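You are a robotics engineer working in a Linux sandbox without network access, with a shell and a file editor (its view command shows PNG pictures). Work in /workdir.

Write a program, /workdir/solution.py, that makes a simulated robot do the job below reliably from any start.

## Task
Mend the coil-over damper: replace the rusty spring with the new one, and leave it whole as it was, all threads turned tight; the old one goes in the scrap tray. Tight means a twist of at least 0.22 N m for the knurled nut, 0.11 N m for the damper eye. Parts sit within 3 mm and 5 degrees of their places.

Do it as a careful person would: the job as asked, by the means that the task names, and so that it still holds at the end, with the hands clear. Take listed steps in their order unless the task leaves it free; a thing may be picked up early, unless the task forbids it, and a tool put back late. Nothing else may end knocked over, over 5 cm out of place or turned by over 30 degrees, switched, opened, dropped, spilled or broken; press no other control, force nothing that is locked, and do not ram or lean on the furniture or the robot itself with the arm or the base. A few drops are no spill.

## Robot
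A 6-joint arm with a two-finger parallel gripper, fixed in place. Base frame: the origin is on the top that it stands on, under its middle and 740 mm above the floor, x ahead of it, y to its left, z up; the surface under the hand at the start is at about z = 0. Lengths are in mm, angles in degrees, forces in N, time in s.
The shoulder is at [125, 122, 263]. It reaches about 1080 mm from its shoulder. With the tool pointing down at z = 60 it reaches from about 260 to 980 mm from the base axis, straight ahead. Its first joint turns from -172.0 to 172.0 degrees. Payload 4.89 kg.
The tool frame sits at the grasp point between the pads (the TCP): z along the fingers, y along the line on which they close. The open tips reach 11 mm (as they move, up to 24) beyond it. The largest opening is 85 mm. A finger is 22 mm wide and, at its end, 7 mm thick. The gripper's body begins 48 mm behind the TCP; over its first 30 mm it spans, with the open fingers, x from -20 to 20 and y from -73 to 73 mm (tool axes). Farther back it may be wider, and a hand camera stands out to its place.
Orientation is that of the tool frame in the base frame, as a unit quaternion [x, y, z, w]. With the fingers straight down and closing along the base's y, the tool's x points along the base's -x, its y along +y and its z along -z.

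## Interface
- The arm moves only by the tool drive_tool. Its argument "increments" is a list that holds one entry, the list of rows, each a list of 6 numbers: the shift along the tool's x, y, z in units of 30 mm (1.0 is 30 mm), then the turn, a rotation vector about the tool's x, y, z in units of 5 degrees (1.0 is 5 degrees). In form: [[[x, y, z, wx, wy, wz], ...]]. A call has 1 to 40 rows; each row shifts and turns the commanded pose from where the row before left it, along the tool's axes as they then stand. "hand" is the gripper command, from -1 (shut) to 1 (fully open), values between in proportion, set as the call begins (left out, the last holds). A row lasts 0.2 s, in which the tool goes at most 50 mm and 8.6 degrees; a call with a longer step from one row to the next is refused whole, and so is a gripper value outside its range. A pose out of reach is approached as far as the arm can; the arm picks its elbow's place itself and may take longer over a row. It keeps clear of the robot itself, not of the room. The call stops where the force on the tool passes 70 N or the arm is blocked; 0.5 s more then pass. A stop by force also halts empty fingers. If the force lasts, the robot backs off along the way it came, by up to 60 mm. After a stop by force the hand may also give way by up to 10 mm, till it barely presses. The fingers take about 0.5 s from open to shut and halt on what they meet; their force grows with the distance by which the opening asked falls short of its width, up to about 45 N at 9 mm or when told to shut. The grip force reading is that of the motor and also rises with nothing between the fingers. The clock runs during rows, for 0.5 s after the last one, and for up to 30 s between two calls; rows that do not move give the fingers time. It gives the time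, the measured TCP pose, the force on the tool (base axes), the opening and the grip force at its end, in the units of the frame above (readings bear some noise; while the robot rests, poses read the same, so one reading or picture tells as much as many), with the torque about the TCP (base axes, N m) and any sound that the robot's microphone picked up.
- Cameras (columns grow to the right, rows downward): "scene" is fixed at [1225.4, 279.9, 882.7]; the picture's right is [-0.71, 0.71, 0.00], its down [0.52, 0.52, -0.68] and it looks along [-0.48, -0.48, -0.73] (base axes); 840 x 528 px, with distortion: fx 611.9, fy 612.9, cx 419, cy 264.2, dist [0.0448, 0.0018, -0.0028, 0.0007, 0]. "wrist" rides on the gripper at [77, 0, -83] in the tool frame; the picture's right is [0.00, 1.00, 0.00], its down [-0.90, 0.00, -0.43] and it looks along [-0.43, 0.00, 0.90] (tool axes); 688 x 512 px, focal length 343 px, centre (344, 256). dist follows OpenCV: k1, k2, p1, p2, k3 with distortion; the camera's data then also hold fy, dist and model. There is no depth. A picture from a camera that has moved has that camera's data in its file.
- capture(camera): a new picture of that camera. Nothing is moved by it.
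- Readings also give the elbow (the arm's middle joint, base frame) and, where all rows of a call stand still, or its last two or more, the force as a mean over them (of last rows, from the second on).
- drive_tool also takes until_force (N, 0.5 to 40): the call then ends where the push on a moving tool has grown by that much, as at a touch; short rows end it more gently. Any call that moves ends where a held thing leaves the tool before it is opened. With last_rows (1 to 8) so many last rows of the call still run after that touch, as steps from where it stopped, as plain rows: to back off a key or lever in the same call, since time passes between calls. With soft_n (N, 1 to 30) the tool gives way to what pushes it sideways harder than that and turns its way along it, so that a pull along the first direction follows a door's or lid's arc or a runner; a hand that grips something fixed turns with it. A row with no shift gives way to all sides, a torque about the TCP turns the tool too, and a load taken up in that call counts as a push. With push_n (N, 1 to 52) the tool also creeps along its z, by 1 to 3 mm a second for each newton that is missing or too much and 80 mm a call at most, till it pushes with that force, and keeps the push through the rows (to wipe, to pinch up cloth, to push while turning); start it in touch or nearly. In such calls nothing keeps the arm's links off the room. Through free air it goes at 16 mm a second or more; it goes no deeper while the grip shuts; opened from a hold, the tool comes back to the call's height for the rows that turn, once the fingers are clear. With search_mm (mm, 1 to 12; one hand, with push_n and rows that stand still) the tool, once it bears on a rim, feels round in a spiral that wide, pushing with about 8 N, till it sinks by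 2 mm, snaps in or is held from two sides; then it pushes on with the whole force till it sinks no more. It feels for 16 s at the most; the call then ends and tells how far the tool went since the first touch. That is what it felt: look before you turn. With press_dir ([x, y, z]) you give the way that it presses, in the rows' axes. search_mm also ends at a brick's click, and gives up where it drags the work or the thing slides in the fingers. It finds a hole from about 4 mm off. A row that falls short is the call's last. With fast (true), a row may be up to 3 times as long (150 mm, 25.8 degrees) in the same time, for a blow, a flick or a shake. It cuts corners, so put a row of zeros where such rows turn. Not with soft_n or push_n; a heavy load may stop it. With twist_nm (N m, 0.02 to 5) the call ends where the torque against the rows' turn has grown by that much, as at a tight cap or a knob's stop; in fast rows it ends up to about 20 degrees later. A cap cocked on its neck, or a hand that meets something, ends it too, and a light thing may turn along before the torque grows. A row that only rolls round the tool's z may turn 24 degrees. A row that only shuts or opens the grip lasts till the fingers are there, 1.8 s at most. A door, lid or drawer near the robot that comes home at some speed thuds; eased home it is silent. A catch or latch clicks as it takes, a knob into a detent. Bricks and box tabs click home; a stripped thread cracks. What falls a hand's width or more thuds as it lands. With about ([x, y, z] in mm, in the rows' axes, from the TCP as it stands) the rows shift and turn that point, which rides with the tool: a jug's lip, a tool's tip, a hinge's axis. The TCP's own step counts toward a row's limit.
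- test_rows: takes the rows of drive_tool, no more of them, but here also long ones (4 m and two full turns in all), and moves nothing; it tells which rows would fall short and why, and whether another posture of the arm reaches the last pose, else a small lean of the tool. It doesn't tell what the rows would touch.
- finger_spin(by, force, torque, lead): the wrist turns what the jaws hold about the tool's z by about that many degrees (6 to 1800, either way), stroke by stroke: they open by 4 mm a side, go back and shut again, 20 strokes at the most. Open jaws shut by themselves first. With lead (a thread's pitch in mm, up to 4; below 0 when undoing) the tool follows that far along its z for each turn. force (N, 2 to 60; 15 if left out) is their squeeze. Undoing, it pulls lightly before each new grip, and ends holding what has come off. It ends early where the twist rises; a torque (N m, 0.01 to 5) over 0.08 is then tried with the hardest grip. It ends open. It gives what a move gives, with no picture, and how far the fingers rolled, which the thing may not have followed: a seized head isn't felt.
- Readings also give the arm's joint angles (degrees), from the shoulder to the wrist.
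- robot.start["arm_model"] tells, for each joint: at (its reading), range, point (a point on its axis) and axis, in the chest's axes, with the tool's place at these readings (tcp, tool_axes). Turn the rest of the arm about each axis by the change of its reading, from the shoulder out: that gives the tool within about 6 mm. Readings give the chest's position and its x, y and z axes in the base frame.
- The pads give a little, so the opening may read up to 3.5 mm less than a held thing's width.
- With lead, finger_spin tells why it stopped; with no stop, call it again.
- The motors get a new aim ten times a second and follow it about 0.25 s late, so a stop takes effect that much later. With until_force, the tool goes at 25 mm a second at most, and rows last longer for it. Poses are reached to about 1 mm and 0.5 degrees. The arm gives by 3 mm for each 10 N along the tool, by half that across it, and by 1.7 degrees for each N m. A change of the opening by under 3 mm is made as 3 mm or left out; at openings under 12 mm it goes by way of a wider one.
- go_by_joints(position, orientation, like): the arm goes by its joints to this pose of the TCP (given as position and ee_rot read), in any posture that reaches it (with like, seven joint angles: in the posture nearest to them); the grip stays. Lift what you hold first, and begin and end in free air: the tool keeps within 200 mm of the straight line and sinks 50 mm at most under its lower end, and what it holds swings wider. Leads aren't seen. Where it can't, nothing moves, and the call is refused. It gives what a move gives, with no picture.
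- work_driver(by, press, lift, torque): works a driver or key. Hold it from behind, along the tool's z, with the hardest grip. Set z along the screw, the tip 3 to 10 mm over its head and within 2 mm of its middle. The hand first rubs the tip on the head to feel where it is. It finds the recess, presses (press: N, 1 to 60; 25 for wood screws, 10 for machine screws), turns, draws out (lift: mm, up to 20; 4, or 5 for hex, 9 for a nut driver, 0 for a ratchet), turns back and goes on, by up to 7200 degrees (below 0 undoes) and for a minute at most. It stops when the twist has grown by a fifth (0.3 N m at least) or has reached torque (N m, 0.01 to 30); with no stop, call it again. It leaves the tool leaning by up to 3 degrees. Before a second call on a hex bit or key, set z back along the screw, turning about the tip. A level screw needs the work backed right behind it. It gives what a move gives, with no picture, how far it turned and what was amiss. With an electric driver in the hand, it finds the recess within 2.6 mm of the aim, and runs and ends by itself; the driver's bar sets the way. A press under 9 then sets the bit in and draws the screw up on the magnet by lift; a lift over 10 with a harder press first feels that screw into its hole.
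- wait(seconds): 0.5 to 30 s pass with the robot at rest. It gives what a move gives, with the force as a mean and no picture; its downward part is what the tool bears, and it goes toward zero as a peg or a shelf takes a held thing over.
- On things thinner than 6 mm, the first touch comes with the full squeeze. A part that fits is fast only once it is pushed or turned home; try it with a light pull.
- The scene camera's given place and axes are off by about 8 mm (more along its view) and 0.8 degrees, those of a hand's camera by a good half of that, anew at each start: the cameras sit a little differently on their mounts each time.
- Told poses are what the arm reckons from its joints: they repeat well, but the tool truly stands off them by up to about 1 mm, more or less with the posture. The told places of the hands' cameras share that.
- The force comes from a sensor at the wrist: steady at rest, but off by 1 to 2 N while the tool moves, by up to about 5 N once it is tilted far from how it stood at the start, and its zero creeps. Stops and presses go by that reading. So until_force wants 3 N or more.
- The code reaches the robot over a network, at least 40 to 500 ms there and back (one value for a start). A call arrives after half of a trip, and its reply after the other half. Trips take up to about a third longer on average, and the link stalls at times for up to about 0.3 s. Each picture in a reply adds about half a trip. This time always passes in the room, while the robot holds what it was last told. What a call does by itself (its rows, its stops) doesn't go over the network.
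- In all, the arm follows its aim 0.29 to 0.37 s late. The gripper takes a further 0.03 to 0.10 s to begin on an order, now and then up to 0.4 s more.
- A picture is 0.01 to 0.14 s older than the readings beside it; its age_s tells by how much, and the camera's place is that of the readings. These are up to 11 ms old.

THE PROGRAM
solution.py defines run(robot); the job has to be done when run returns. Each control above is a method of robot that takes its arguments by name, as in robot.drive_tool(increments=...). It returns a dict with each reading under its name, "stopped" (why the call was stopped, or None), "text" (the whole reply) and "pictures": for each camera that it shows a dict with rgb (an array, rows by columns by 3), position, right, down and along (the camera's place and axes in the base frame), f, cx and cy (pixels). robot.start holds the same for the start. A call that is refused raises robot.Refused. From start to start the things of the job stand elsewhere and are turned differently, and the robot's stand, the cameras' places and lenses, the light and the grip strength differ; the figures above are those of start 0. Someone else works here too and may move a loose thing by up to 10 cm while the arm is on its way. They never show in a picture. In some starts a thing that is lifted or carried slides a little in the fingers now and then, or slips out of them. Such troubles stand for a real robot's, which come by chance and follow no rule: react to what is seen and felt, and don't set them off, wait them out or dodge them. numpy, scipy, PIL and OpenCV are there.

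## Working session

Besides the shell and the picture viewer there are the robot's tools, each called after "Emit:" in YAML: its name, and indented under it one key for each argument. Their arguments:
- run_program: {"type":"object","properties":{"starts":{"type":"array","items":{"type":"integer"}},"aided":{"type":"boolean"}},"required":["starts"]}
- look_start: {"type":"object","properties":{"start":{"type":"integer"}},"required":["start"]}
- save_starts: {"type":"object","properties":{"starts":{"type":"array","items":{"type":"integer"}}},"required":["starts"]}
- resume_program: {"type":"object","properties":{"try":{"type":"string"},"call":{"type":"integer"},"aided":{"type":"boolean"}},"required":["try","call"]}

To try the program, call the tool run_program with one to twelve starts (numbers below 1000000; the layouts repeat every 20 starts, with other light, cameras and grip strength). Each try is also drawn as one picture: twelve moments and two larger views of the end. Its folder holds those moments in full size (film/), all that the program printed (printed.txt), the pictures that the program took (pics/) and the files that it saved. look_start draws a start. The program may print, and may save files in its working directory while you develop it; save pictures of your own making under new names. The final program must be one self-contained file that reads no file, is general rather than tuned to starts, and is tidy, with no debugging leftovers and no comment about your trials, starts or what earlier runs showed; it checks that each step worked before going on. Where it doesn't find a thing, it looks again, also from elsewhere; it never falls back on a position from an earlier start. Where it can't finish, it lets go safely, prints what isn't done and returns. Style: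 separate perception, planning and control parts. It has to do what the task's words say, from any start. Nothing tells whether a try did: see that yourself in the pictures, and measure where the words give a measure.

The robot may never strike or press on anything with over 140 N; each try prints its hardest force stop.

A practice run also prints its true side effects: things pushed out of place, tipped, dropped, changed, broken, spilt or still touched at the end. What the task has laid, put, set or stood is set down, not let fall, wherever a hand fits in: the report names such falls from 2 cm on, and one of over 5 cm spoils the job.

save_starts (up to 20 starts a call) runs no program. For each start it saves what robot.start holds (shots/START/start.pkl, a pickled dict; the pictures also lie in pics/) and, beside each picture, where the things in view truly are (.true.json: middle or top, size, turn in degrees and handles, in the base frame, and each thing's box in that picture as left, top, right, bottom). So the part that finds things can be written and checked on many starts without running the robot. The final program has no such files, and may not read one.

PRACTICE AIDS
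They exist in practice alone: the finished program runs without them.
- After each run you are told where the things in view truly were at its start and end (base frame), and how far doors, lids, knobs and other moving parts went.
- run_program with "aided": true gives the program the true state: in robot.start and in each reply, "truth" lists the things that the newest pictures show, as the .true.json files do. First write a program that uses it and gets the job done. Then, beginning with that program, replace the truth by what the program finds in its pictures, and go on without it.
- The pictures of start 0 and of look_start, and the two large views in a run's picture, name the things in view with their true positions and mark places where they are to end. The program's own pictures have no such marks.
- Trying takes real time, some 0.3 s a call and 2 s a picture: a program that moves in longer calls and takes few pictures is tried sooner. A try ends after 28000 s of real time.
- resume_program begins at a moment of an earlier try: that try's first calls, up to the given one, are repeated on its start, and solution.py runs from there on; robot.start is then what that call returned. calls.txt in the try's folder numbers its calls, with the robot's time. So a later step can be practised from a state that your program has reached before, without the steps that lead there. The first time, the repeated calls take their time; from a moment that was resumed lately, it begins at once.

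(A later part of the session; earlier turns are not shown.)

```bash
cd /workdir && sed -n 260,665p solution.py
```

```text
HAND = Solid(box((-20, 20), (-73, 73), (-78, -48)), drum(42, -170, -78, sides=16),
             np.vstack([box((58, 100), (-23, 23), (-112, -73)), box([30], (-15, 15), (-135, -105))]))
CAMERA = (77, 0, -83)
LINK_RADIUS = 48
SAG = 25    # room to leave under a load, which may slide in the fingers


# ======================================================================================================
# Perception
# ======================================================================================================

# Hue, least and greatest saturation of each colour, once a picture is balanced on the bench top.
COLOURS = {'red': (-3, 0.35, 9), 'rust': (-42, 0.25, 1.1), 'yellow': (-82, 0.4, 9), 'brass': (-68, -0.06, 0.62),
           'blue': (135, 0.42, 9), 'bench': (135, 0.1, 0.42), 'white': (135, -0.25, 0.1)}
BENCH_TINT = (-0.15, 0.15)


def ramp(value, width):
    return np.clip(0.5 + value / width, 0, 1)


def sample(image, pixels):
    """Image values at places given as rows x columns x 2."""
    pixels = np.clip(pixels, -1e4, 1e4).astype(np.float32)
    return cv2.remap(image, pixels, None, cv2.INTER_LINEAR, borderMode=cv2.BORDER_REPLICATE)


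class View:
    """A picture with its camera. Screens are (solid, pose) of bodies right in front of the camera."""

    def __init__(self, picture, screens=(), mount=np.eye(4)):
        self.told = np.eye(4)
        self.told[:3] = np.transpose([picture[key] for key in ('right', 'down', 'along', 'position')])
        self.pose = self.told @ mount
        self.screens = list(screens)
        self.focal = np.array([picture['f'], picture.get('fy', picture['f'])])
        self.centre = np.array([picture['cx'], picture['cy']])
        self.lens = picture.get('dist', np.zeros(5))
        self.rgb = cv2.GaussianBlur(picture['rgb'].astype(np.float32), (0, 0), 0.7)
        light = np.log(self.rgb + 8)
        self.tint = light[..., [0, 2]] - light[..., 1:2]
        bench = (np.abs(self.tint[..., 1] - self.tint[..., 0] - 0.38) < 0.23) & (self.rgb[..., 1] > 55)
        if bench.mean() > 0.02:
            self.tint += BENCH_TINT - np.median(self.tint[bench], 0)
        self.brightness = light[..., 1] - np.median(light[..., 1][bench] if bench.any() else light)
        self.shares = {}
        self.open = np.pad(np.ones(np.array(bench.shape) - 4, np.float32), 2)
        for solid, pose in self.screens:
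            for piece in solid.pieces:
                cv2.fillConvexPoly(self.open, cv2.convexHull(self.project(apply(pose, piece)).astype(np.int32)), 0)

    def share(self, colour):
        """How well each pixel has this colour, from 0 to 1."""
        if colour == 'not bench':
            return 1 - self.share('bench')
        if colour not in self.shares:
            hue, least, most = COLOURS[colour]
            along, across = np.moveaxis(self.tint @ spin(hue)[:2, :2].astype(np.float32), -1, 0)
            share = (ramp(along - least, 0.1 + 0.3 * abs(least)) * ramp(most - along, 0.1)
                     * ramp(0.12 + 0.2 * np.abs(along) - np.abs(across), 0.1))
            if colour in ('white', 'bench', 'brass'):
                share *= ramp(self.brightness + (0.1 if colour == 'white' else 0.9), 0.3)
            self.shares[colour] = share.astype(np.float32)
        return self.shares[colour]

    def project(self, points, camera=None):
        local = apply(inv(self.pose if camera is None else camera), points)
        flat = local[..., :2] / np.maximum(local[..., 2:], 1)
        k1, k2, p1, p2, _ = self.lens
        if k1:
            x, y = flat[..., 0], flat[..., 1]
            r2 = np.minimum(x * x + y * y, 2)
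            flat = flat * (1 + k1 * r2 + k2 * r2 * r2)[..., None] + np.stack(
                [2 * p1 * x * y + p2 * (r2 + 2 * x * x), 2 * p2 * x * y + p1 * (r2 + 2 * y * y)], -1)
        return flat * self.focal + self.centre

    def shows(self, points, screens=()):
        """Which points lie in the picture with nothing known in front of them."""
        seen = (np.abs(self.project(points) - self.centre) < self.centre - 4).all(-1)
        for solid, pose in [*self.screens, *screens]:
            seen[seen] = ~solid.hides(pose, self.pose[:3, 3], points[seen])
        return seen

    def amid_bench(self, points):
        """Which points the picture shows with mostly bare bench round them."""
        around = cv2.blur(self.share('bench'), (81, 81))
        u, v = self.project(points).clip(0, np.array(around.shape[::-1]) - 1).astype(int).T
        return self.shows(points) & (around[v, u] > 0.6)


def contrast(view, solid, poses, screens):
    """For many poses at once: how much more of its colour lies just inside a body's outline than just
    outside it, summed over the part of the outline that is in view, and how large that part is."""
    ways = circle(24).astype(np.float32)
    corners = solid.corners[::1 + 2 * (len(solid.corners) // 72)]
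    middles = poses[:, :3, :3] @ solid.middle + poses[:, :3, 3]
    centres = view.project(middles).astype(np.float32)
    pixels = view.project(corners @ poses[:, :3, :3].swapaxes(1, 2) + poses[:, None, :3, 3]).astype(np.float32)
    support = ((pixels - centres[:, None]) @ ways.T).max(1)
    radii = (support[:, None] / (ways @ ways.T).clip(1e-3)).min(2)
    rings = [centres[:, None] + (size * radii + extra)[..., None] * ways
             for size, extra in ((0.75, 0), (0.9, 0), (1.08, 1), (1.25, 2))]
    deep, inside, outside, far = (sample(view.share(solid.colour), ring) for ring in rings)
    seen = sample(view.open, rings[1]) * sample(view.open, rings[2])
    rays = middles - view.pose[:3, 3]
    fronts = middles - solid.radius * rays / norm(rays, axis=1, keepdims=True)
    for screen, pose in screens:
        seen[screen.hides(pose, view.pose[:3, 3], fronts)] = 0
    return ((deep + inside - outside - far) / 2 * seen).mean(1), seen.mean(1)


def hunt(views, group, poses, screens=(), least=0.25, doubt=0.25):
    """Of many poses for a group of (solid, pose in the group), the one that suits the pictures best, or None.
    The greater the doubt, the more it counts against a pose that little of it is in view."""
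    solid, offset = group[0]
    middles = poses[:, :3, :3] @ apply(offset, solid.middle) + poses[:, :3, 3]
    likely = np.zeros(len(poses), bool)
    for view in views:
        size = int(1.5 * solid.radius * view.focal[0] / np.median(norm(middles - view.pose[:3, 3], axis=1))) + 1
        blurred = cv2.blur(view.share(solid.colour) * view.open, (size, size))
        u, v = view.project(middles).clip(0, np.array(blurred.shape[::-1]) - 1).astype(int).T
        likely |= blurred[v, u] > 0.12
    poses, best = poses[likely], None
    for batch in (poses[first:first + 4000] for first in range(0, len(poses), 4000)):
        total, seen = np.sum([contrast(view, solid, batch @ offset, screens)
                              for view in views for solid, offset in group], 0) / len(group)
        scores = total / (seen + doubt * len(views))
        if scores.max() > least:
            best, least = batch[scores.argmax()], scores.max()
    return best


def grid(centre, radius, step):
    """The points of a round grid on the bench."""
    line = np.arange(-radius, radius + 1.0, step)
    points = np.stack(np.meshgrid(line, line, [0]), -1).reshape(-1, 3)
    return points[norm(points, axis=1) <= radius] + (*centre[:2], 0)


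def scatter(points, rests):
    """Each of these resting poses at each of the points."""
    poses = np.repeat(np.array(rests)[None], len(points), 0)
    poses[..., :3, 3] += points[:, None]
    return poses.reshape(-1, 4, 4)


def outline(view, solid, pose, screens):
    """Visible points of a body's outline: in its own frame, in the picture, and their outward normals."""
    points, normals, eye = [], [], view.pose[:3, 3]
    for piece in solid.pieces:
        pixels = view.project(apply(pose, piece))
        ring = cv2.convexHull(pixels.astype(np.float32), returnPoints=False)[:, 0]
        lengths = norm(pixels[np.roll(ring, -1)] - pixels[ring], axis=1)
        ends = np.cumsum(lengths)
        steps = np.linspace(0, ends[-1], int(np.clip(ends[-1] / 3, 16, 160)), endpoint=False)
        side = np.searchsorted(ends, steps, 'right')
        first, second = ring[side], np.roll(ring, -1)[side]
        back = ((ends[side] - steps) / lengths[side])[:, None]
        found = piece[first] * back + piece[second] * (1 - back)
        normal = (pixels[second] - pixels[first])[:, ::-1] * (1, -1) / lengths[side, None]
        rays = apply(pose, found) + 0.8 * normal @ view.pose[:3, :2].T - eye
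        keep = view.shows(eye + 0.985 * rays, screens) & ~solid.hides(pose, eye, eye + 2 * rays)
        points.append(found[keep])
        normals.append(normal[keep])
    points = np.vstack(points)
    return points, view.project(apply(pose, points)), np.vstack(normals)


def find_edges(view, colour, pixels, normals, reach):
    """Where the colour ends along each normal, within reach (pixels), and how clear that edge is (0 to 1)."""
    offsets = np.arange(-reach - 3, reach + 3.1, 0.5)
    lines = pixels[:, None] + offsets[:, None] * normals[:, None]
    total, rgb = np.cumsum(sample(view.share(colour), lines), 1), sample(view.rgb, lines)
    drop = ((total[:, 4:-8] - total[:, :-12]) - (total[:, 11:-1] - total[:, 7:-5])).clip(0) / 4
    step = norm(rgb[:, 7:-5] - rgb[:, 5:-7], axis=-1)
    best = (drop * np.sqrt(step)).argmax(1)
    weights = (step * (np.abs(np.arange(step.shape[1]) - best[:, None]) <= 2)) ** 3 + 1e-9
    shifts = weights @ offsets[6:-6] / weights.sum(1)
    return pixels + shifts[:, None] * normals, drop[np.arange(len(best)), best]


def refine(views, model, spread, screens=(), reaches=(10, 6, 3, 2)):
    """Fit outlines to pictures. model(x) gives a list of (solid, pose) and the camera's mount (None keeps it);
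    x starts at 0 and is expected within spread. Returns x and the share of outline that lies on clear edges."""
    spread = np.array(spread, float)
    x = np.zeros(len(spread))

    def misses(x):
        bodies, mount = model(x)
        return np.concatenate([
            ((view.project(apply(bodies[index][1], points), None if mount is None else view.told @ mount) - edges)
             * normals).sum(1) for view, index, points, normals, edges, _ in matches])

    for reach in reaches:
        bodies, mount = model(x)
        matches = []
        for view, (index, (solid, pose)) in itertools.product(views, enumerate(bodies)):
            if mount is not None:
                view.pose = view.told @ mount
            points, pixels, normals = outline(view, solid, pose, [*screens, *bodies[:index], *bodies[index + 1:]])
            if len(points) > 5:
                matches.append((view, index, points, normals, *find_edges(view, solid.colour, pixels, normals, reach)))
        if not matches:
            return x, 0.0
        clear = np.concatenate([match[-1] for match in matches])
        for _ in range(3):
            miss = misses(x)
            slopes = np.array([(misses(x + 1e-3 * step) - miss) / 1e-3 for step in np.diag(spread)])
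            weighted = slopes * 0.25 * clear ** 2 / (1 + (miss / (0.25 * reach)) ** 2)
            x = x - spread * np.linalg.solve(weighted @ slopes.T + np.eye(len(x)), weighted @ miss + x / spread)
    return x, float(np.mean((np.abs(misses(x)) < 1.5) & (clear > 0.25)))


def settle(views, solid, guess, screens=(), spread=(5, 5, 0, 0, 0, 10), reaches=(14, 10, 6, 3, 2)):
    """A body's fitted pose and how well it fits; spread is the freedom in shift and turn along the base's axes."""
    def moved(x):
        return nudge(guess, apply(guess, solid.middle), x[:3], x[3:])

    x, quality = refine(views, lambda x: ([(solid, moved(x))], None), np.add(spread, 1e-3), screens, reaches)
    return moved(x), quality


def find_damper(views):
    """Roughly where the assembled damper stands, or None."""
    group = [(part.solid, rise(part.seat)) for part in (RETAINER, NUT, OLD_SPRING)]
    return hunt(views, group, scatter(grid((0, 0), 1050, 5), [np.eye(4)]), least=0.18)


def calibrate(views, damper):
    """From views all round the damper: its pose (x along the eye), the hand camera's true mount, and the fit."""
    def fit(yaw, reaches):
        def model(x):
            pose = frame(damper[:3, 3] + (x[0], x[1], 0), (0, 0, yaw + x[2]))
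            return [(part.solid, pose @ rise(part.seat)) for part in (RETAINER, EYE)], frame(x[3:6], x[6:])

        x, quality = refine(views, model, (5, 5, 20, 4, 4, 6, 0.5, 0.5, 0.5), reaches=reaches)
        bodies, mount = model(x)
        return bodies[0][1] @ rise(-RETAINER.seat), mount, quality

    best = max((fit(yaw, (30, 20, 12, 8, 5, 3, 2, 2)) for yaw in range(0, 180, 30)), key=lambda result: result[2])
    for view in views:
        view.pose = view.told @ best[1]
    return best


def fit_leaflet(views, guess, screens):
    return settle(views, LEAFLET_OUTLINE, guess, screens, (20, 20, 0, 0, 0, 5), (25, 25, 16, 10, 6, 3))


def find_leaflet(overview, views, near, screens):
    group = [(Solid(LEAFLET_FACE, colour='white'), np.eye(4)), (LEAFLET_OUTLINE, np.eye(4))]
    poses = scatter(grid(near, 520, 20), [spin(yaw) for yaw in range(0, 360, 8)])
    guess = hunt([overview, *views], group, poses, least=0.12, doubt=1)
    if guess is not None:
        pose, quality = fit_leaflet(views, guess, screens)
        if quality > 0.3:
            return pose


def fit_tray(views, guess, screens):
    return settle(views, TRAY_OUTLINE, guess, screens, (10, 10, 0, 0, 0, 8), (25, 16, 10, 6, 3))


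def find_tray(views, near, radius, screens, least=0.3):
    guess = hunt(views, [(TRAY_OUTLINE, np.eye(4))], scatter(grid(near, radius, 12), UPRIGHT[:12]))
    if guess is not None:
        pose, quality = fit_tray(views, guess, screens)
        if quality > least:
            return pose


def find_body(views, solid, choices, screens):
    """The best fit to a body among several sets of poses: (pose, quality), or (None, 0)."""
    guesses = [hunt(views, [(solid, np.eye(4))], poses, screens) for poses in choices if len(poses)]
    fits = [settle(views, solid, guess, screens) for guess in guesses if guess is not None]
    return max(fits, key=lambda fit: fit[1], default=(None, 0))


def loosen(views, solid, fit, screens, freedom):
    """A fit freed in height and tilt, as of a thing that leans on another, if that is clearly better."""
    free = settle(views, solid, fit[0], screens, (5, 5, freedom / 2, *[freedom] * 3), (20, 14, 10, 6, 4, 3, 2))
    return free if free[1] > fit[1] + 0.15 else fit


def measure_hold(view, part, tool, hold, gap):
    """The pose of a held part in the tool frame. It may have slid and swung between the pads, and if it has
    slid far, to the very fingertips, it may hang askew as well."""
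    def slid(start, x):
        return nudge(start, (0, 0, 12), x[:3], (x[4], x[3], 0))

    def fit(start, askew):
        x, quality = refine([view], lambda x: ([(part.solid, tool @ slid(start, x))], None), (4, 0.3, 4, 3, askew),
                            reaches=(24, 14, 8, 5, 3, 2))
        return slid(start, x), quality

    def pinched(pose):
        return part.solid.distance(pose, box((-10, 0, 10), [0], tip_reach(gap) - np.array([0, 12, 24]))).min() < 0

    near, quality = fit(hold, 0.05)
    unmoved = norm(apply(near, part.solid.middle) - apply(hold, part.solid.middle)) < 1.5
    if quality > (0.25 if unmoved else 0.33):
        return near
    slides = itertools.product(range(-16, 17, 4), [0], range(-8, 29, 4), range(-24, 25, 6), (-6, 0, 6))
    poses = [tool @ pose for pose in (slid(hold, x) for x in slides) if pinched(pose)]
    guess = hunt([view], [(part.solid, np.eye(4))], np.array(poses)) if poses else None
    far, far_quality = (hold, 0) if guess is None else fit(inv(tool) @ guess, 4)
    return far if far_quality > max(0.3, quality + 0.15) and pinched(far) else hold


def bare_bench(views, centre, screens):
    """Points of a grid on the bench, and how far the bare top reaches round each."""
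    line = np.arange(-450, 451, 10)
    points = box(line, line, [0]) + (*centre[:2], 0)
    seen = np.array([view.shows(points, screens) for view in views])
    shares = np.array([sample(view.share('bench'), view.project(points)[None])[0] for view in views])
    bare = ((shares * seen).sum(0) > 0.5 * seen.sum(0)).reshape(len(line), -1).astype(np.uint8)
    bare = cv2.morphologyEx(bare, cv2.MORPH_CLOSE, np.ones((2, 2), np.uint8))
    return points, 10 * cv2.distanceTransform(np.pad(bare, 1), cv2.DIST_L2, 5)[1:-1, 1:-1].ravel()


# ======================================================================================================
# Planning
# ======================================================================================================

ANY_SWING = range(-135, 136, 15)    # angles between the tool and the axis of a gripped part


class World:
    """What is known of the bench. Things are kept as name or Part: (solid, pose)."""

    def __init__(self):
        self.things = {}
        self.bench = None

    def put(self, part, pose):
        self.things[part] = part.solid, pose

    def pose(self, key):
        return self.things[key][1] if key in self.things else None

    def bodies(self, *left_out):
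        return [body for key, body in self.things.items() if key not in left_out]

    def room(self, points, *left_out):
        """How far each point is from the nearest thing."""
        return np.min([solid.distance(pose, points) for solid, pose in self.bodies(*left_out)], 0)

    def bare(self, point):
        """How far the bare bench reaches round a point."""
        points, bare = self.bench
        return bare[norm(points[:, :2] - point[:2], axis=1).argmin()]

    def places(self, part, centre, radius, step):
        """Sets of poses that a part may have come to round a point, upright ones first, and on the rod."""
        points = grid(centre, radius, step)
        for key, size, height in (('tray', (85, 70), TRAY_FLOOR), ('damper', (50, 40), FOOT_TOP)):
            points[(np.abs(apply(inv(self.pose(key)), points)[:, :2]) < size).all(1), 2] = height
        points = points[(self.room(points + (0, 0, 8), part) > 3) & (norm(points, axis=1) > 300)]
        on_rod = [self.pose('damper') @ rise(height) @ rest
                  for height in np.arange(part.seat, ROD_TOP + 1, 2) for rest in part.rests[0]]
        return [scatter(points, rests) for rests in part.rests] + [np.array(on_rod)]

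    def on_rod(self, pose):
        return norm(pose[:2, 3] - self.pose('damper')[:2, 3]) < 10 and pose[2, 3] > 40 and tilt(pose) < 25

    def mounted(self, part):
        return part in self.things and self.on_rod(self.pose(part))

    def damper_keys(self):
        return ['damper'] + [key for key in self.things if self.mounted(key)]

    def in_tray(self, part, pose):
        middle = apply(inv(self.pose('tray')) @ pose, part.solid.middle)
        return (np.abs(middle[:2]) < (65, 50)).all() and part.solid.heights(pose)[0] < 15

    def tray_goals(self, part):
        """Poses for a part in the tray, upright ones and those near its middle first."""
        tray = self.pose('tray')
        return [tray @ frame(spot) @ rest for rests in (UPRIGHT, part.lying)
                for spot in box((0, -25, 25), [0], [TRAY_FLOOR]) for rest in rests]

    def bench_goals(self, part, rests, reach, near=None):
        """Poses for a part on the bare bench, with this much room round them, near a pose or else the damper."""
        near = self.pose('damper') if near is None else near
        points, bare = self.bench
        room = self.room(points + (0, 0, 10), part)
        cost = (norm(points[:, :2] - near[:2, 3], axis=1) + 0.5 * np.abs(norm(points, axis=1) - 650)
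                + 5 * (reach - np.minimum(room, bare + 25)).clip(0) + 1e6 * (np.minimum(room, bare) < 50))
        spots = []
        while len(spots) < 4 and cost.min() < 1e6:
            spots.append(points[cost.argmin()])
            cost[norm(points - spots[-1], axis=1) < 70] = 1e6
        if not spots:
            raise Setback('there is no free place on the bench')
        return [frame(spot) @ rest for spot in spots for rest in rests]

    def block(self, point):
        points, bare = self.bench
        bare[norm(points[:, :2] - point[:2], axis=1) < 80] = 0


class Kinematics:
    """The arm's build, to tell whether tool poses are in reach and where the links then are."""
```

```bash
cd /workdir && sed -n 665,1105p solution.py
```

```text
    def __init__(self, start):
        model = start['arm_model']
        points, across = np.array(model['point']), np.array(model['axis'][1])
        self.shoulder = points[0] + start['chest position']
        self.upper_arm, self.forearm = (norm(np.cross(points[b] - points[a], across)) for a, b in ((1, 3), (3, 4)))
        self.side, self.wrist_side = (points[5] - points[0]) @ across, (points[5] - points[4]) @ across
        along = np.array(model['tool_axes'][2])
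        self.length = (model['tcp'] - points[5]) @ along
        self.neck = norm(model['tcp'] - self.length * along - points[5])

    def wrists(self, tools):
        """For many tool poses: the three corners of the wrist, and whether the arm gets there."""
        along = tools[:, :3, 2]
        centre = tools[:, :3, 3] - self.length * along
        x, y, _ = (centre - self.shoulder).T
        swing = np.arctan2(y, x) - np.arcsin(np.minimum(1, self.side / np.hypot(x, y)))
        across = np.stack([-np.sin(swing), np.cos(swing), 0 * swing], 1)
        neck = np.cross(across, along)
        neck /= norm(neck, axis=1, keepdims=True)
        corner = centre + self.neck * neck
        span = norm(corner - self.side * across - self.shoulder, axis=1)
        rolled = (neck * tools[:, :3, 0]).sum(1) < math.cos(math.radians(169))
        reached = (span < self.upper_arm + self.forearm - 12) & (np.hypot(x, y) > 270) & ~rolled
        return corner - self.wrist_side * across, corner, centre, reached

    def links(self, tool):
        """Points along the forearm and wrist with the tool at this pose, or None if it is out of reach."""
        *corners, reached = (values[0] for values in self.wrists(tool[None]))
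        if not reached:
            return None
        line = corners[0] - self.shoulder
        span = norm(line)
        ahead = min((span ** 2 + self.upper_arm ** 2 - self.forearm ** 2) / (2 * span), self.upper_arm)
        up = np.cross(line, np.cross((0, 0, 1), line))
        elbow = self.shoulder + ahead * line / span + math.sqrt(self.upper_arm ** 2 - ahead ** 2) * up / norm(up)
        chain = np.array([elbow, *corners, apply(tool, (0, 0, -150))])
        return np.linspace(chain[:-1], chain[1:], 8).reshape(-1, 3)


@dataclass
class Plan:
    tool: np.ndarray    # where the tool grips
    gap: float          # its opening on the way there
    width: float        # its opening on the part
    hold: np.ndarray    # the part's pose in the tool frame


class Planner:
    """Chooses grasps and ways that keep the hand, its load and the arm clear of the known things."""

    def __init__(self, world, kinematics):
        self.world, self.kinematics = world, kinematics
        self.balked = []

    def clearance(self, tool, gap, load=None, left_out=()):
        """Least distance to the known things, and least height over the bench; both negative out of reach."""
        links = self.kinematics.links(tool)
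        if links is None:
            return -1, -1
        points = [apply(tool, HAND.skin), apply(tool, fingers(round(gap)).skin)]
        if load:
            points += [apply(rise(-sag) @ tool @ load[1], load[0].solid.skin) for sag in (0, SAG)]
        points = np.vstack([*points, links])
        thickness = np.r_[np.zeros(len(points) - len(links)), np.full(len(links), LINK_RADIUS + 0.0)]
        gaps = [(solid.distance(pose, points) - thickness).min() for solid, pose in self.world.bodies(*left_out)]
        return min(gaps, default=999), (points[:, 2] - 1.2 * thickness).min()

    def ladder(self, tool):
        """Tool poses from this one upward, drawn in toward the base where the arm's reach ends."""
        rungs, inward = [tool], -tool[:2, 3] / norm(tool[:2, 3])
        while len(rungs) < 2 or rungs[-1][2, 3] < 415:
            tries = np.array([frame((*(way * inward), 25)) @ rungs[-1] for way in range(0, 41, 5)])
            reached = self.kinematics.wrists(tries)[-1]
            if not reached.any():
                break
            rungs.append(tries[reached.argmax()])
        return rungs

    def route(self, start, goal, gap, load):
        """Tool poses that lead up, across and down to the goal, no higher than need be, or None."""
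        def clear(tool):
            room, height = self.clearance(tool, gap, load)
            return room > 10 and height > 20

        def climbs(end):
            rungs = self.ladder(end)
            free = [clear(rung) for rung in rungs] + [False]
            first = int(np.argmax(free))
            return [rungs[:last + 1] for last in range(first, free.index(False, first))]

        pairs = itertools.product(climbs(start), climbs(goal))
        for up, down in sorted(pairs, key=lambda pair: len(pair[0]) + len(pair[1])):
            across = glide(up[-1], down[-1], 20)
            if all(clear(across[index]) for index in np.argsort(np.arange(len(across)) * 0.618 % 1)):
                return up[1:] + glide(up[-1], down[-1]) + down[-2::-1]
        return None

    def vantages(self, point):
        """Tool poses from which the hand camera has a clear sight of a point, near and upright ones first."""
        leans = [(size, heading(point) + side) for size in (25, 45) for side in (0, 40, -40)]
        options = itertools.product((110, 170, 240, 320), [(0, 0), *leans], (0, 90), (0, 70, -70, 140, -140))
        for height, (size, way), short, turn in sorted(options, key=lambda option: option[0] + 4 * option[1][0]):
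            tool = posture(point, easy_yaw(point) + turn, size * spin(way)[:2, 0]) @ frame((short, 0, -height))
            camera = apply(tool, CAMERA)
            aside = point + 0.1 * (camera - point) + box((-12, 12), (-12, 12), [0])
            if (short < 0.5 * height and min(self.clearance(tool, 85)) > 20
                    and not any(solid.hides(pose, camera, aside).any() for solid, pose in self.world.bodies())):
                yield tool

    def vantage_pair(self, point):
        """Two vantages with lines of sight well apart, or as many as there are."""
        def sight(tool):
            return apply(tool, CAMERA) - point

        def merit(tool):
            return norm(np.cross(sight(tool), sight(tools[0]))) / norm(sight(tool)) ** 2

        tools = list(itertools.islice(self.vantages(point), 10))
        return [max(tools[1:], key=merit), tools[0]] if len(tools) > 1 else tools

    def strain(self, part, pose, tool, gap):
        """How awkward it is to have the tool at a part in this pose; infinite where it can't be."""
        left_out = [part] + (self.world.damper_keys() if self.world.on_rod(pose) else [])
        room, height = self.clearance(tool, gap, left_out=left_out)
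        above = min(self.clearance(rise(lift) @ tool, gap, left_out=left_out)[0] for lift in (25, 55, 85))
        if min(room, above) < 3 or height < 1.2:
            return math.inf
        return 2 * max(0, 22 - room) + 40 * sum(norm(other[:3, 3] - tool[:3, 3]) < 15
                                                and abs(other[:3, 1] @ tool[:3, 1]) > 0.9 for other in self.balked)

    def grasps(self, part, pose, swings):
        """Ways to grip a part with the closing line about level: (tool, width, the part's pose, cost)."""
        ends = [pose] + [pose @ part.flip] * (part.symmetric and not part.thread)
        floor = part.solid.heights(pose)[0]
        for end, turn, swing, station in itertools.product(ends, range(0, 360, 15 if part.round else 90),
                                                           swings, part.stations):
            grasp, width = part.grasp(turn, swing, station)
            tool = end @ grasp
            usual = station == part.stations[0]
            if tilt(tool) > 119 and abs(tool[2, 1]) < 0.25 and (usual or abs(swing) > 40):
                tool = rise(max(0, floor + 1.8 - fingers(width).heights(tool)[0])) @ tool
                yield tool, width, end @ spin(turn - 90) if part.round else end, 15 * (not usual)

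    def effort(self, tools):
        """For many tool poses: how far they are from hanging straight down with the camera well off the bench;
        infinite where they can't be had."""
        wrists = tools[:, :2, 3] - 240 * tools[:, :2, 2]
        yaws = np.degrees(np.arctan2(-tools[:, 0, 1], tools[:, 1, 1]) - np.arctan2(wrists[:, 1], wrists[:, 0]))
        leans = np.degrees(np.arccos(np.clip(-tools[:, 2, 2], -1, 1)))
        barred = (leans > 66) | (np.abs(tools[:, 2, 1]) > 0.3) | ~self.kinematics.wrists(tools)[-1]
        low_camera = (70 - tools[:, 2] @ (*CAMERA, 1)).clip(0)
        return np.where(barred, np.inf, 0.08 * np.abs(wrap(yaws + 11)) + leans + leans ** 2 / 200 + low_camera)

    def destination(self, part, hold, width, goals, spare=0):
        """The easiest of these poses for a held part (earlier ones are preferred) and its cost, or None.
        It will do if the part can be brought to within the spare height over it."""
        tools = rise(spare) @ np.array(goals) @ inv(hold)
        costs = self.effort(tools) + np.linspace(0, 10, len(goals))
        best, least = None, math.inf
        for index in np.argsort(costs)[:40]:
            if costs[index] >= least:
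                break
            cost = costs[index] + self.strain(part, goals[index], tools[index], min(85, width + 16))
            if cost < least:
                best, least = goals[index], cost
        return best, least

    def transfer(self, part, goals, swings, current):
        """The easiest Plan that takes a part from where it is to one of the goals, or None.

        With no swing allowed, as for threads, the tool stays on the part's axis and grips across its y."""
        options = []
        for tool, width, pose, cost in self.grasps(part, self.world.pose(part), swings):
            if any(swings) or width == part.widths[0]:
                cost += self.effort(tool[None])[0] + 0.04 * norm(turn_of(tool @ inv(current)))
                options.append((cost + self.effort(np.array(goals) @ inv(pose) @ tool).min(), cost, tool, width, pose))
        best, least = None, math.inf
        for bound, cost, tool, width, pose in sorted(options, key=lambda option: option[0]):
            if bound >= least:
                break
            strain, gap = min((self.strain(part, pose, tool, gap) + narrow, gap)
                              for gap, narrow in ((min(85, width + 26), 0), (width + 11, 25)))
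            if bound + strain < least:
                total = cost + strain + self.destination(part, inv(tool) @ pose, width, goals)[1]
                if total < least:
                    best, least = Plan(tool, gap, width, inv(tool) @ pose), total
        return best

    def can_stand_up(self, part, pose):
        """Whether a part that lies in this pose can be gripped in such a way that it can be stood up."""
        return any(self.effort(tool[None])[0] + self.strain(part, pose, tool, min(85, width + 26)) < math.inf
                   for tool, width, _, _ in self.grasps(part, pose, (-45, 45)))

    def drag(self, part):
        """A tool pose with the shut fingertips on a part's far side, and a shift that draws it clear; or None."""
        def room(shift):
            return self.world.room(skin + shift, part).min()

        def cost(shift):
            end = middle + shift
            return 0.7 * max(800, norm(end[:2])) - min(60, room(shift)) - min(80, self.world.bare(end))

        pose = self.world.pose(part)
        skin, middle = apply(pose, part.solid.skin), apply(pose, part.solid.middle)
        shifts = [shift for shift in np.pad(50 * circle(16), ((0, 0), (0, 1)))
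                  if min(room(share * shift) for share in (0.2, 0.5, 1)) > min(room(0), 3) - 1]
        top = (*middle[:2], skin[:, 2].max())
        tools = np.array([posture(top, yaw, lean) @ rise(-tip_reach(0)) for yaw in range(0, 360, 30)
                          for lean in np.vstack([(0, 0), *(size * circle(8) for size in (15, 30, 45, 60))])])
        tools = [tool for tool in tools[np.argsort(self.effort(tools))] if self.strain(part, pose, tool, 0) < math.inf]
        for back, shift, tool in itertools.product((0.7, 0), sorted(shifts, key=cost)[:5], tools):
            tool = frame(back * shift * ((skin - middle) @ shift).min() / (shift @ shift)) @ tool
            if all(self.strain(part, pose, frame(share * shift) @ tool, 0) < math.inf for share in (0, 0.3, 0.6, 1)):
                return tool, shift
        return None


# ======================================================================================================
# Control
# ======================================================================================================

class Arm:
    """Drives the robot by poses. It keeps track of the commanded pose, since the rows are steps from that."""

    STILL = [0.0] * 6
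    WRIST_RANGE = 162
    GIVE = 0.3  # mm for each newton along the tool

    def __init__(self, robot):
        self.robot, self.state = robot, robot.start
        self.aim, self.readings = self.pose, 1
        self.width = None       # opening on what is held
        self.idle_twist = 0.0   # what the torque sensor reads with nothing touched

    @property
    def pose(self):
        return frame(self.state['position'], Rotation.from_quat(self.state['ee_rot']).as_rotvec(degrees=True))

    @property
    def gap(self):
        return float(np.clip(self.state['finger_gap'], 0, 85))

    @property
    def lift_force(self):
        return self.state.get('mean force', self.state['wrist_force'])[2]

    @property
    def twist(self):
        return self.state['ft_torque'][2] - self.idle_twist

    def tare(self):
        """With nothing touched: follow the creeping zero of the torque sensor."""
        self.idle_twist += self.twist / 4

    def yaw_limits(self):
        middle = angles(self.pose)[0] + self.state['joint angles'][-1]
        return middle - self.WRIST_RANGE, middle + self.WRIST_RANGE

    def send(self, rows, **options):
        """Run rows; False if they were cut short."""
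        for first in range(0, len(rows), 40):
            batch = np.round(rows[first:first + 40], 5)
            self.state = self.robot.drive_tool(increments=[batch.tolist()], **options)
            done = not self.state['stopped'] and 'out of reach' not in self.state['text']
            if done and 'push_n' not in options:
                for row in batch:
                    self.aim = self.aim @ frame(row[:3] * 30, row[3:] * 5)
            else:
                self.aim, self.readings = self.pose, 1
            if self.width and self.gap < self.width - 6:
                self.width = None
                raise Setback('the part slipped out of the fingers')
            if not done:
                return False
        return True

    def follow(self, poses, still=0, **options):
        steps = [inv(before) @ after for before, after in zip([self.aim, *poses], poses)]
        rows = [[*(step[:3, 3] / 30), *(turn_of(step) / 5)] for step in steps]
        return self.send(rows + [self.STILL] * still, **options)

    def fly(self, poses, **options):
        """Follow poses through free air, where the measured pose also tells about the commanded one."""
        if not self.follow(poses, still=1, **options):
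            raise Setback('the arm was stopped on its way')
        self.readings += 1
        gain, error = max(0.15, 1 / self.readings), inv(self.aim) @ self.pose
        self.aim = self.aim @ frame(gain * error[:3, 3], gain * turn_of(error))

    def feel(self, goal, step=3, force=4):
        """Go slowly toward a pose; True if something was touched on the way."""
        return not self.follow(glide(self.aim, goal, step), still=1, until_force=force)

    def lift(self, height, step=10, still=0):
        return self.follow(glide(self.aim, rise(height) @ self.aim, step), still)

    def bear(self, force):
        """Sink or rise in small steps, by 4 mm at most, till the tool bears down with about this force."""
        way = 1 if self.lift_force > force else -1
        for _ in range(8):
            self.lift(0.5 * way, still=3)
            if way * (force - self.lift_force) > 0:
                break
        self.aim = rise(self.pose[2, 3] - self.GIVE * force - self.aim[2, 3]) @ self.aim

    def roll(self, angle, step=23, still=0, **options):
        """Turn about the tool's own axis, anticlockwise as seen from above."""
        count = max(1, math.ceil(abs(angle) / step))
        return self.send([[0, 0, 0, 0, 0, -angle / count / 5]] * count + [self.STILL] * still, **options)

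    def search(self, radius, force):
        self.send([self.STILL] * 5, push_n=force, search_mm=radius,
                  press_dir=(-self.aim[2, :3]).round(3).tolist())

    def open(self, gap):
        self.width = None
        self.send([self.STILL] * 3, hand=min(1.0, gap / 42.5 - 1))

    def grip(self, width):
        self.send([self.STILL] * 4, hand=-1.0)
        if abs(self.gap - width) > 4:
            raise Setback('the fingers did not close on the part')
        self.width = self.gap

    def wait(self, seconds):
        self.state = self.robot.wait(seconds=seconds)


class Mechanic:
    """The job itself: looks, has the planner choose, moves the arm and checks what came of it."""

    def __init__(self, robot):
        self.robot, self.arm, self.world = robot, Arm(robot), World()
        self.planner = Planner(self.world, Kinematics(robot.start))
        self.mount = np.eye(4)
        self.load = None        # (part, its pose in the tool frame)
        self.last_seen = {}     # where parts were that have to be looked for

    # ---- moving and looking

    def travel(self, goal):
        path = self.planner.route(self.arm.aim, goal, self.arm.gap, self.load)
        if path is None:
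            raise Setback('there is no clear way')
        self.arm.fly(path)

    def look(self, hide_load=True):
        tool = self.arm.pose
        screens = [(fingers(round(self.arm.gap)), tool)]
        if hide_load and self.load:
            screens.append((self.load[0].solid, tool @ self.load[1]))
        return View(self.robot.capture(camera='wrist')['pictures']['wrist'], screens, self.mount)

    def overview(self):
        return View(self.robot.capture(camera='scene')['pictures']['scene'])

    def look_from(self, tool):
        self.travel(tool)
        return self.look()

    def spot_damper(self, overview):
        """A first idea of the damper's place, from the fixed camera's view or else by looking round."""
        guess = find_damper([overview])
        here = self.arm.aim[:3, 3].clip((-np.inf, -np.inf, 430))
        for turn in (0, -50, 50, -100, 100):
            if guess is None:
                guess = find_damper([self.look_from(posture(here, easy_yaw(here) + turn))])
        if guess is None:
            raise Setback('the damper is not to be seen')
        return guess[:3, 3]

    def survey(self):
        """Find the things on the bench and calibrate the hand camera on the damper."""
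        world = self.world
        world.things.clear()
        self.mount = np.eye(4)
        overview = self.overview()
        guess = self.spot_damper(overview)
        facing, views = frame(guess, (0, 0, heading(guess))), []
        damper = leaflet = tray = None
        for offset in ((-170, 0), (-40, 100), (-70, -70), (-260, 120), (-260, -100)):
            views.append(self.look_from(posture(apply(facing, (*offset, 430)), heading(guess))))
            damper = find_damper(views) if len(views) > 1 else None
            if damper is not None:
                screens = [(part.solid, damper @ rise(part.seat)) for part in (EYE, RETAINER, OLD_SPRING)]
                leaflet = find_leaflet(overview, views, damper[:3, 3], screens)
                tray = find_tray(views, damper[:3, 3], 600, screens)
                if leaflet is not None and tray is not None:
                    break
        if damper is None or tray is None:
            raise Setback('the damper and the scrap tray are not both to be seen')
        if leaflet is not None:
            world.things['leaflet'] = LEAFLET, leaflet
        middle = easy_yaw(damper[:3, 3])
        near = [self.look_from(posture((*damper[:2, 3], 320), middle + turn)) for turn in (-45, 135)]
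        damper, self.mount, quality = calibrate(near, damper)
        if quality > 0.5:
            near += [self.look_from(posture((*damper[:2, 3], 215), middle + turn)) for turn in (135, 45, -45, -135)]
            damper, self.mount, quality = calibrate(near, damper)
        if quality < 0.5:
            raise Setback('the damper does not look as expected')
        for view in views:
            view.pose = view.told @ self.mount
        views += near[:2]
        world.things['damper'] = DAMPER, damper
        for part in (OLD_SPRING, RETAINER, NUT, EYE):
            world.put(part, damper @ rise(part.seat))
        world.things['tray'] = TRAY, settle(views, TRAY_OUTLINE, tray, world.bodies())[0]
        self.track_leaflet(views)
        around = [scatter(grid(damper[:3, 3], 600, 5), [np.eye(4)])]
        for key, solid in ((NEW_SPRING, NEW_SPRING.solid), ('spacer', SPACER)):
            pose, quality = find_body(views, solid, around, world.bodies())
            if quality > 0.5:
                world.things[key] = solid, pose
        world.bench = bare_bench(views, damper[:3, 3], world.bodies())
        self.last_seen[NEW_SPRING] = damper[:3, 3]
        self.locate(NEW_SPRING)

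    def near_views(self, part, offsets):
        """Views from above, at these (x, y, turn) from where a part was last seen, with poses it may have there."""
        centre = self.last_seen[part]
        for x, y, turn in offsets:
            point = centre + (x, y, 0)
            point = point * min(1, 820 / norm(point[:2]))
            tool = posture((*point[:2], 330), easy_yaw(point) + turn)
            if min(self.planner.clearance(tool, 85)) > 15:
                view = self.look_from(tool)
                self.track_tray([view])
                self.track_leaflet([view])
                yield view, np.vstack(self.world.places(part, centre, 450, max(5, part.solid.radius / 5)))

    def far_views(self, part):
        """The fixed camera's view, with poses on the open bench that a part may have rolled to, a region at a time."""
        self.withdraw()
        view = self.overview()
        for way in [(0, 0), *(700 * circle(6))]:
            poses = np.vstack(self.world.places(part, self.last_seen[part] + (*way, 0), 450, 7))
            yield view, poses[view.amid_bench(poses[:, :3, 3])]

    def locate(self, part):
```

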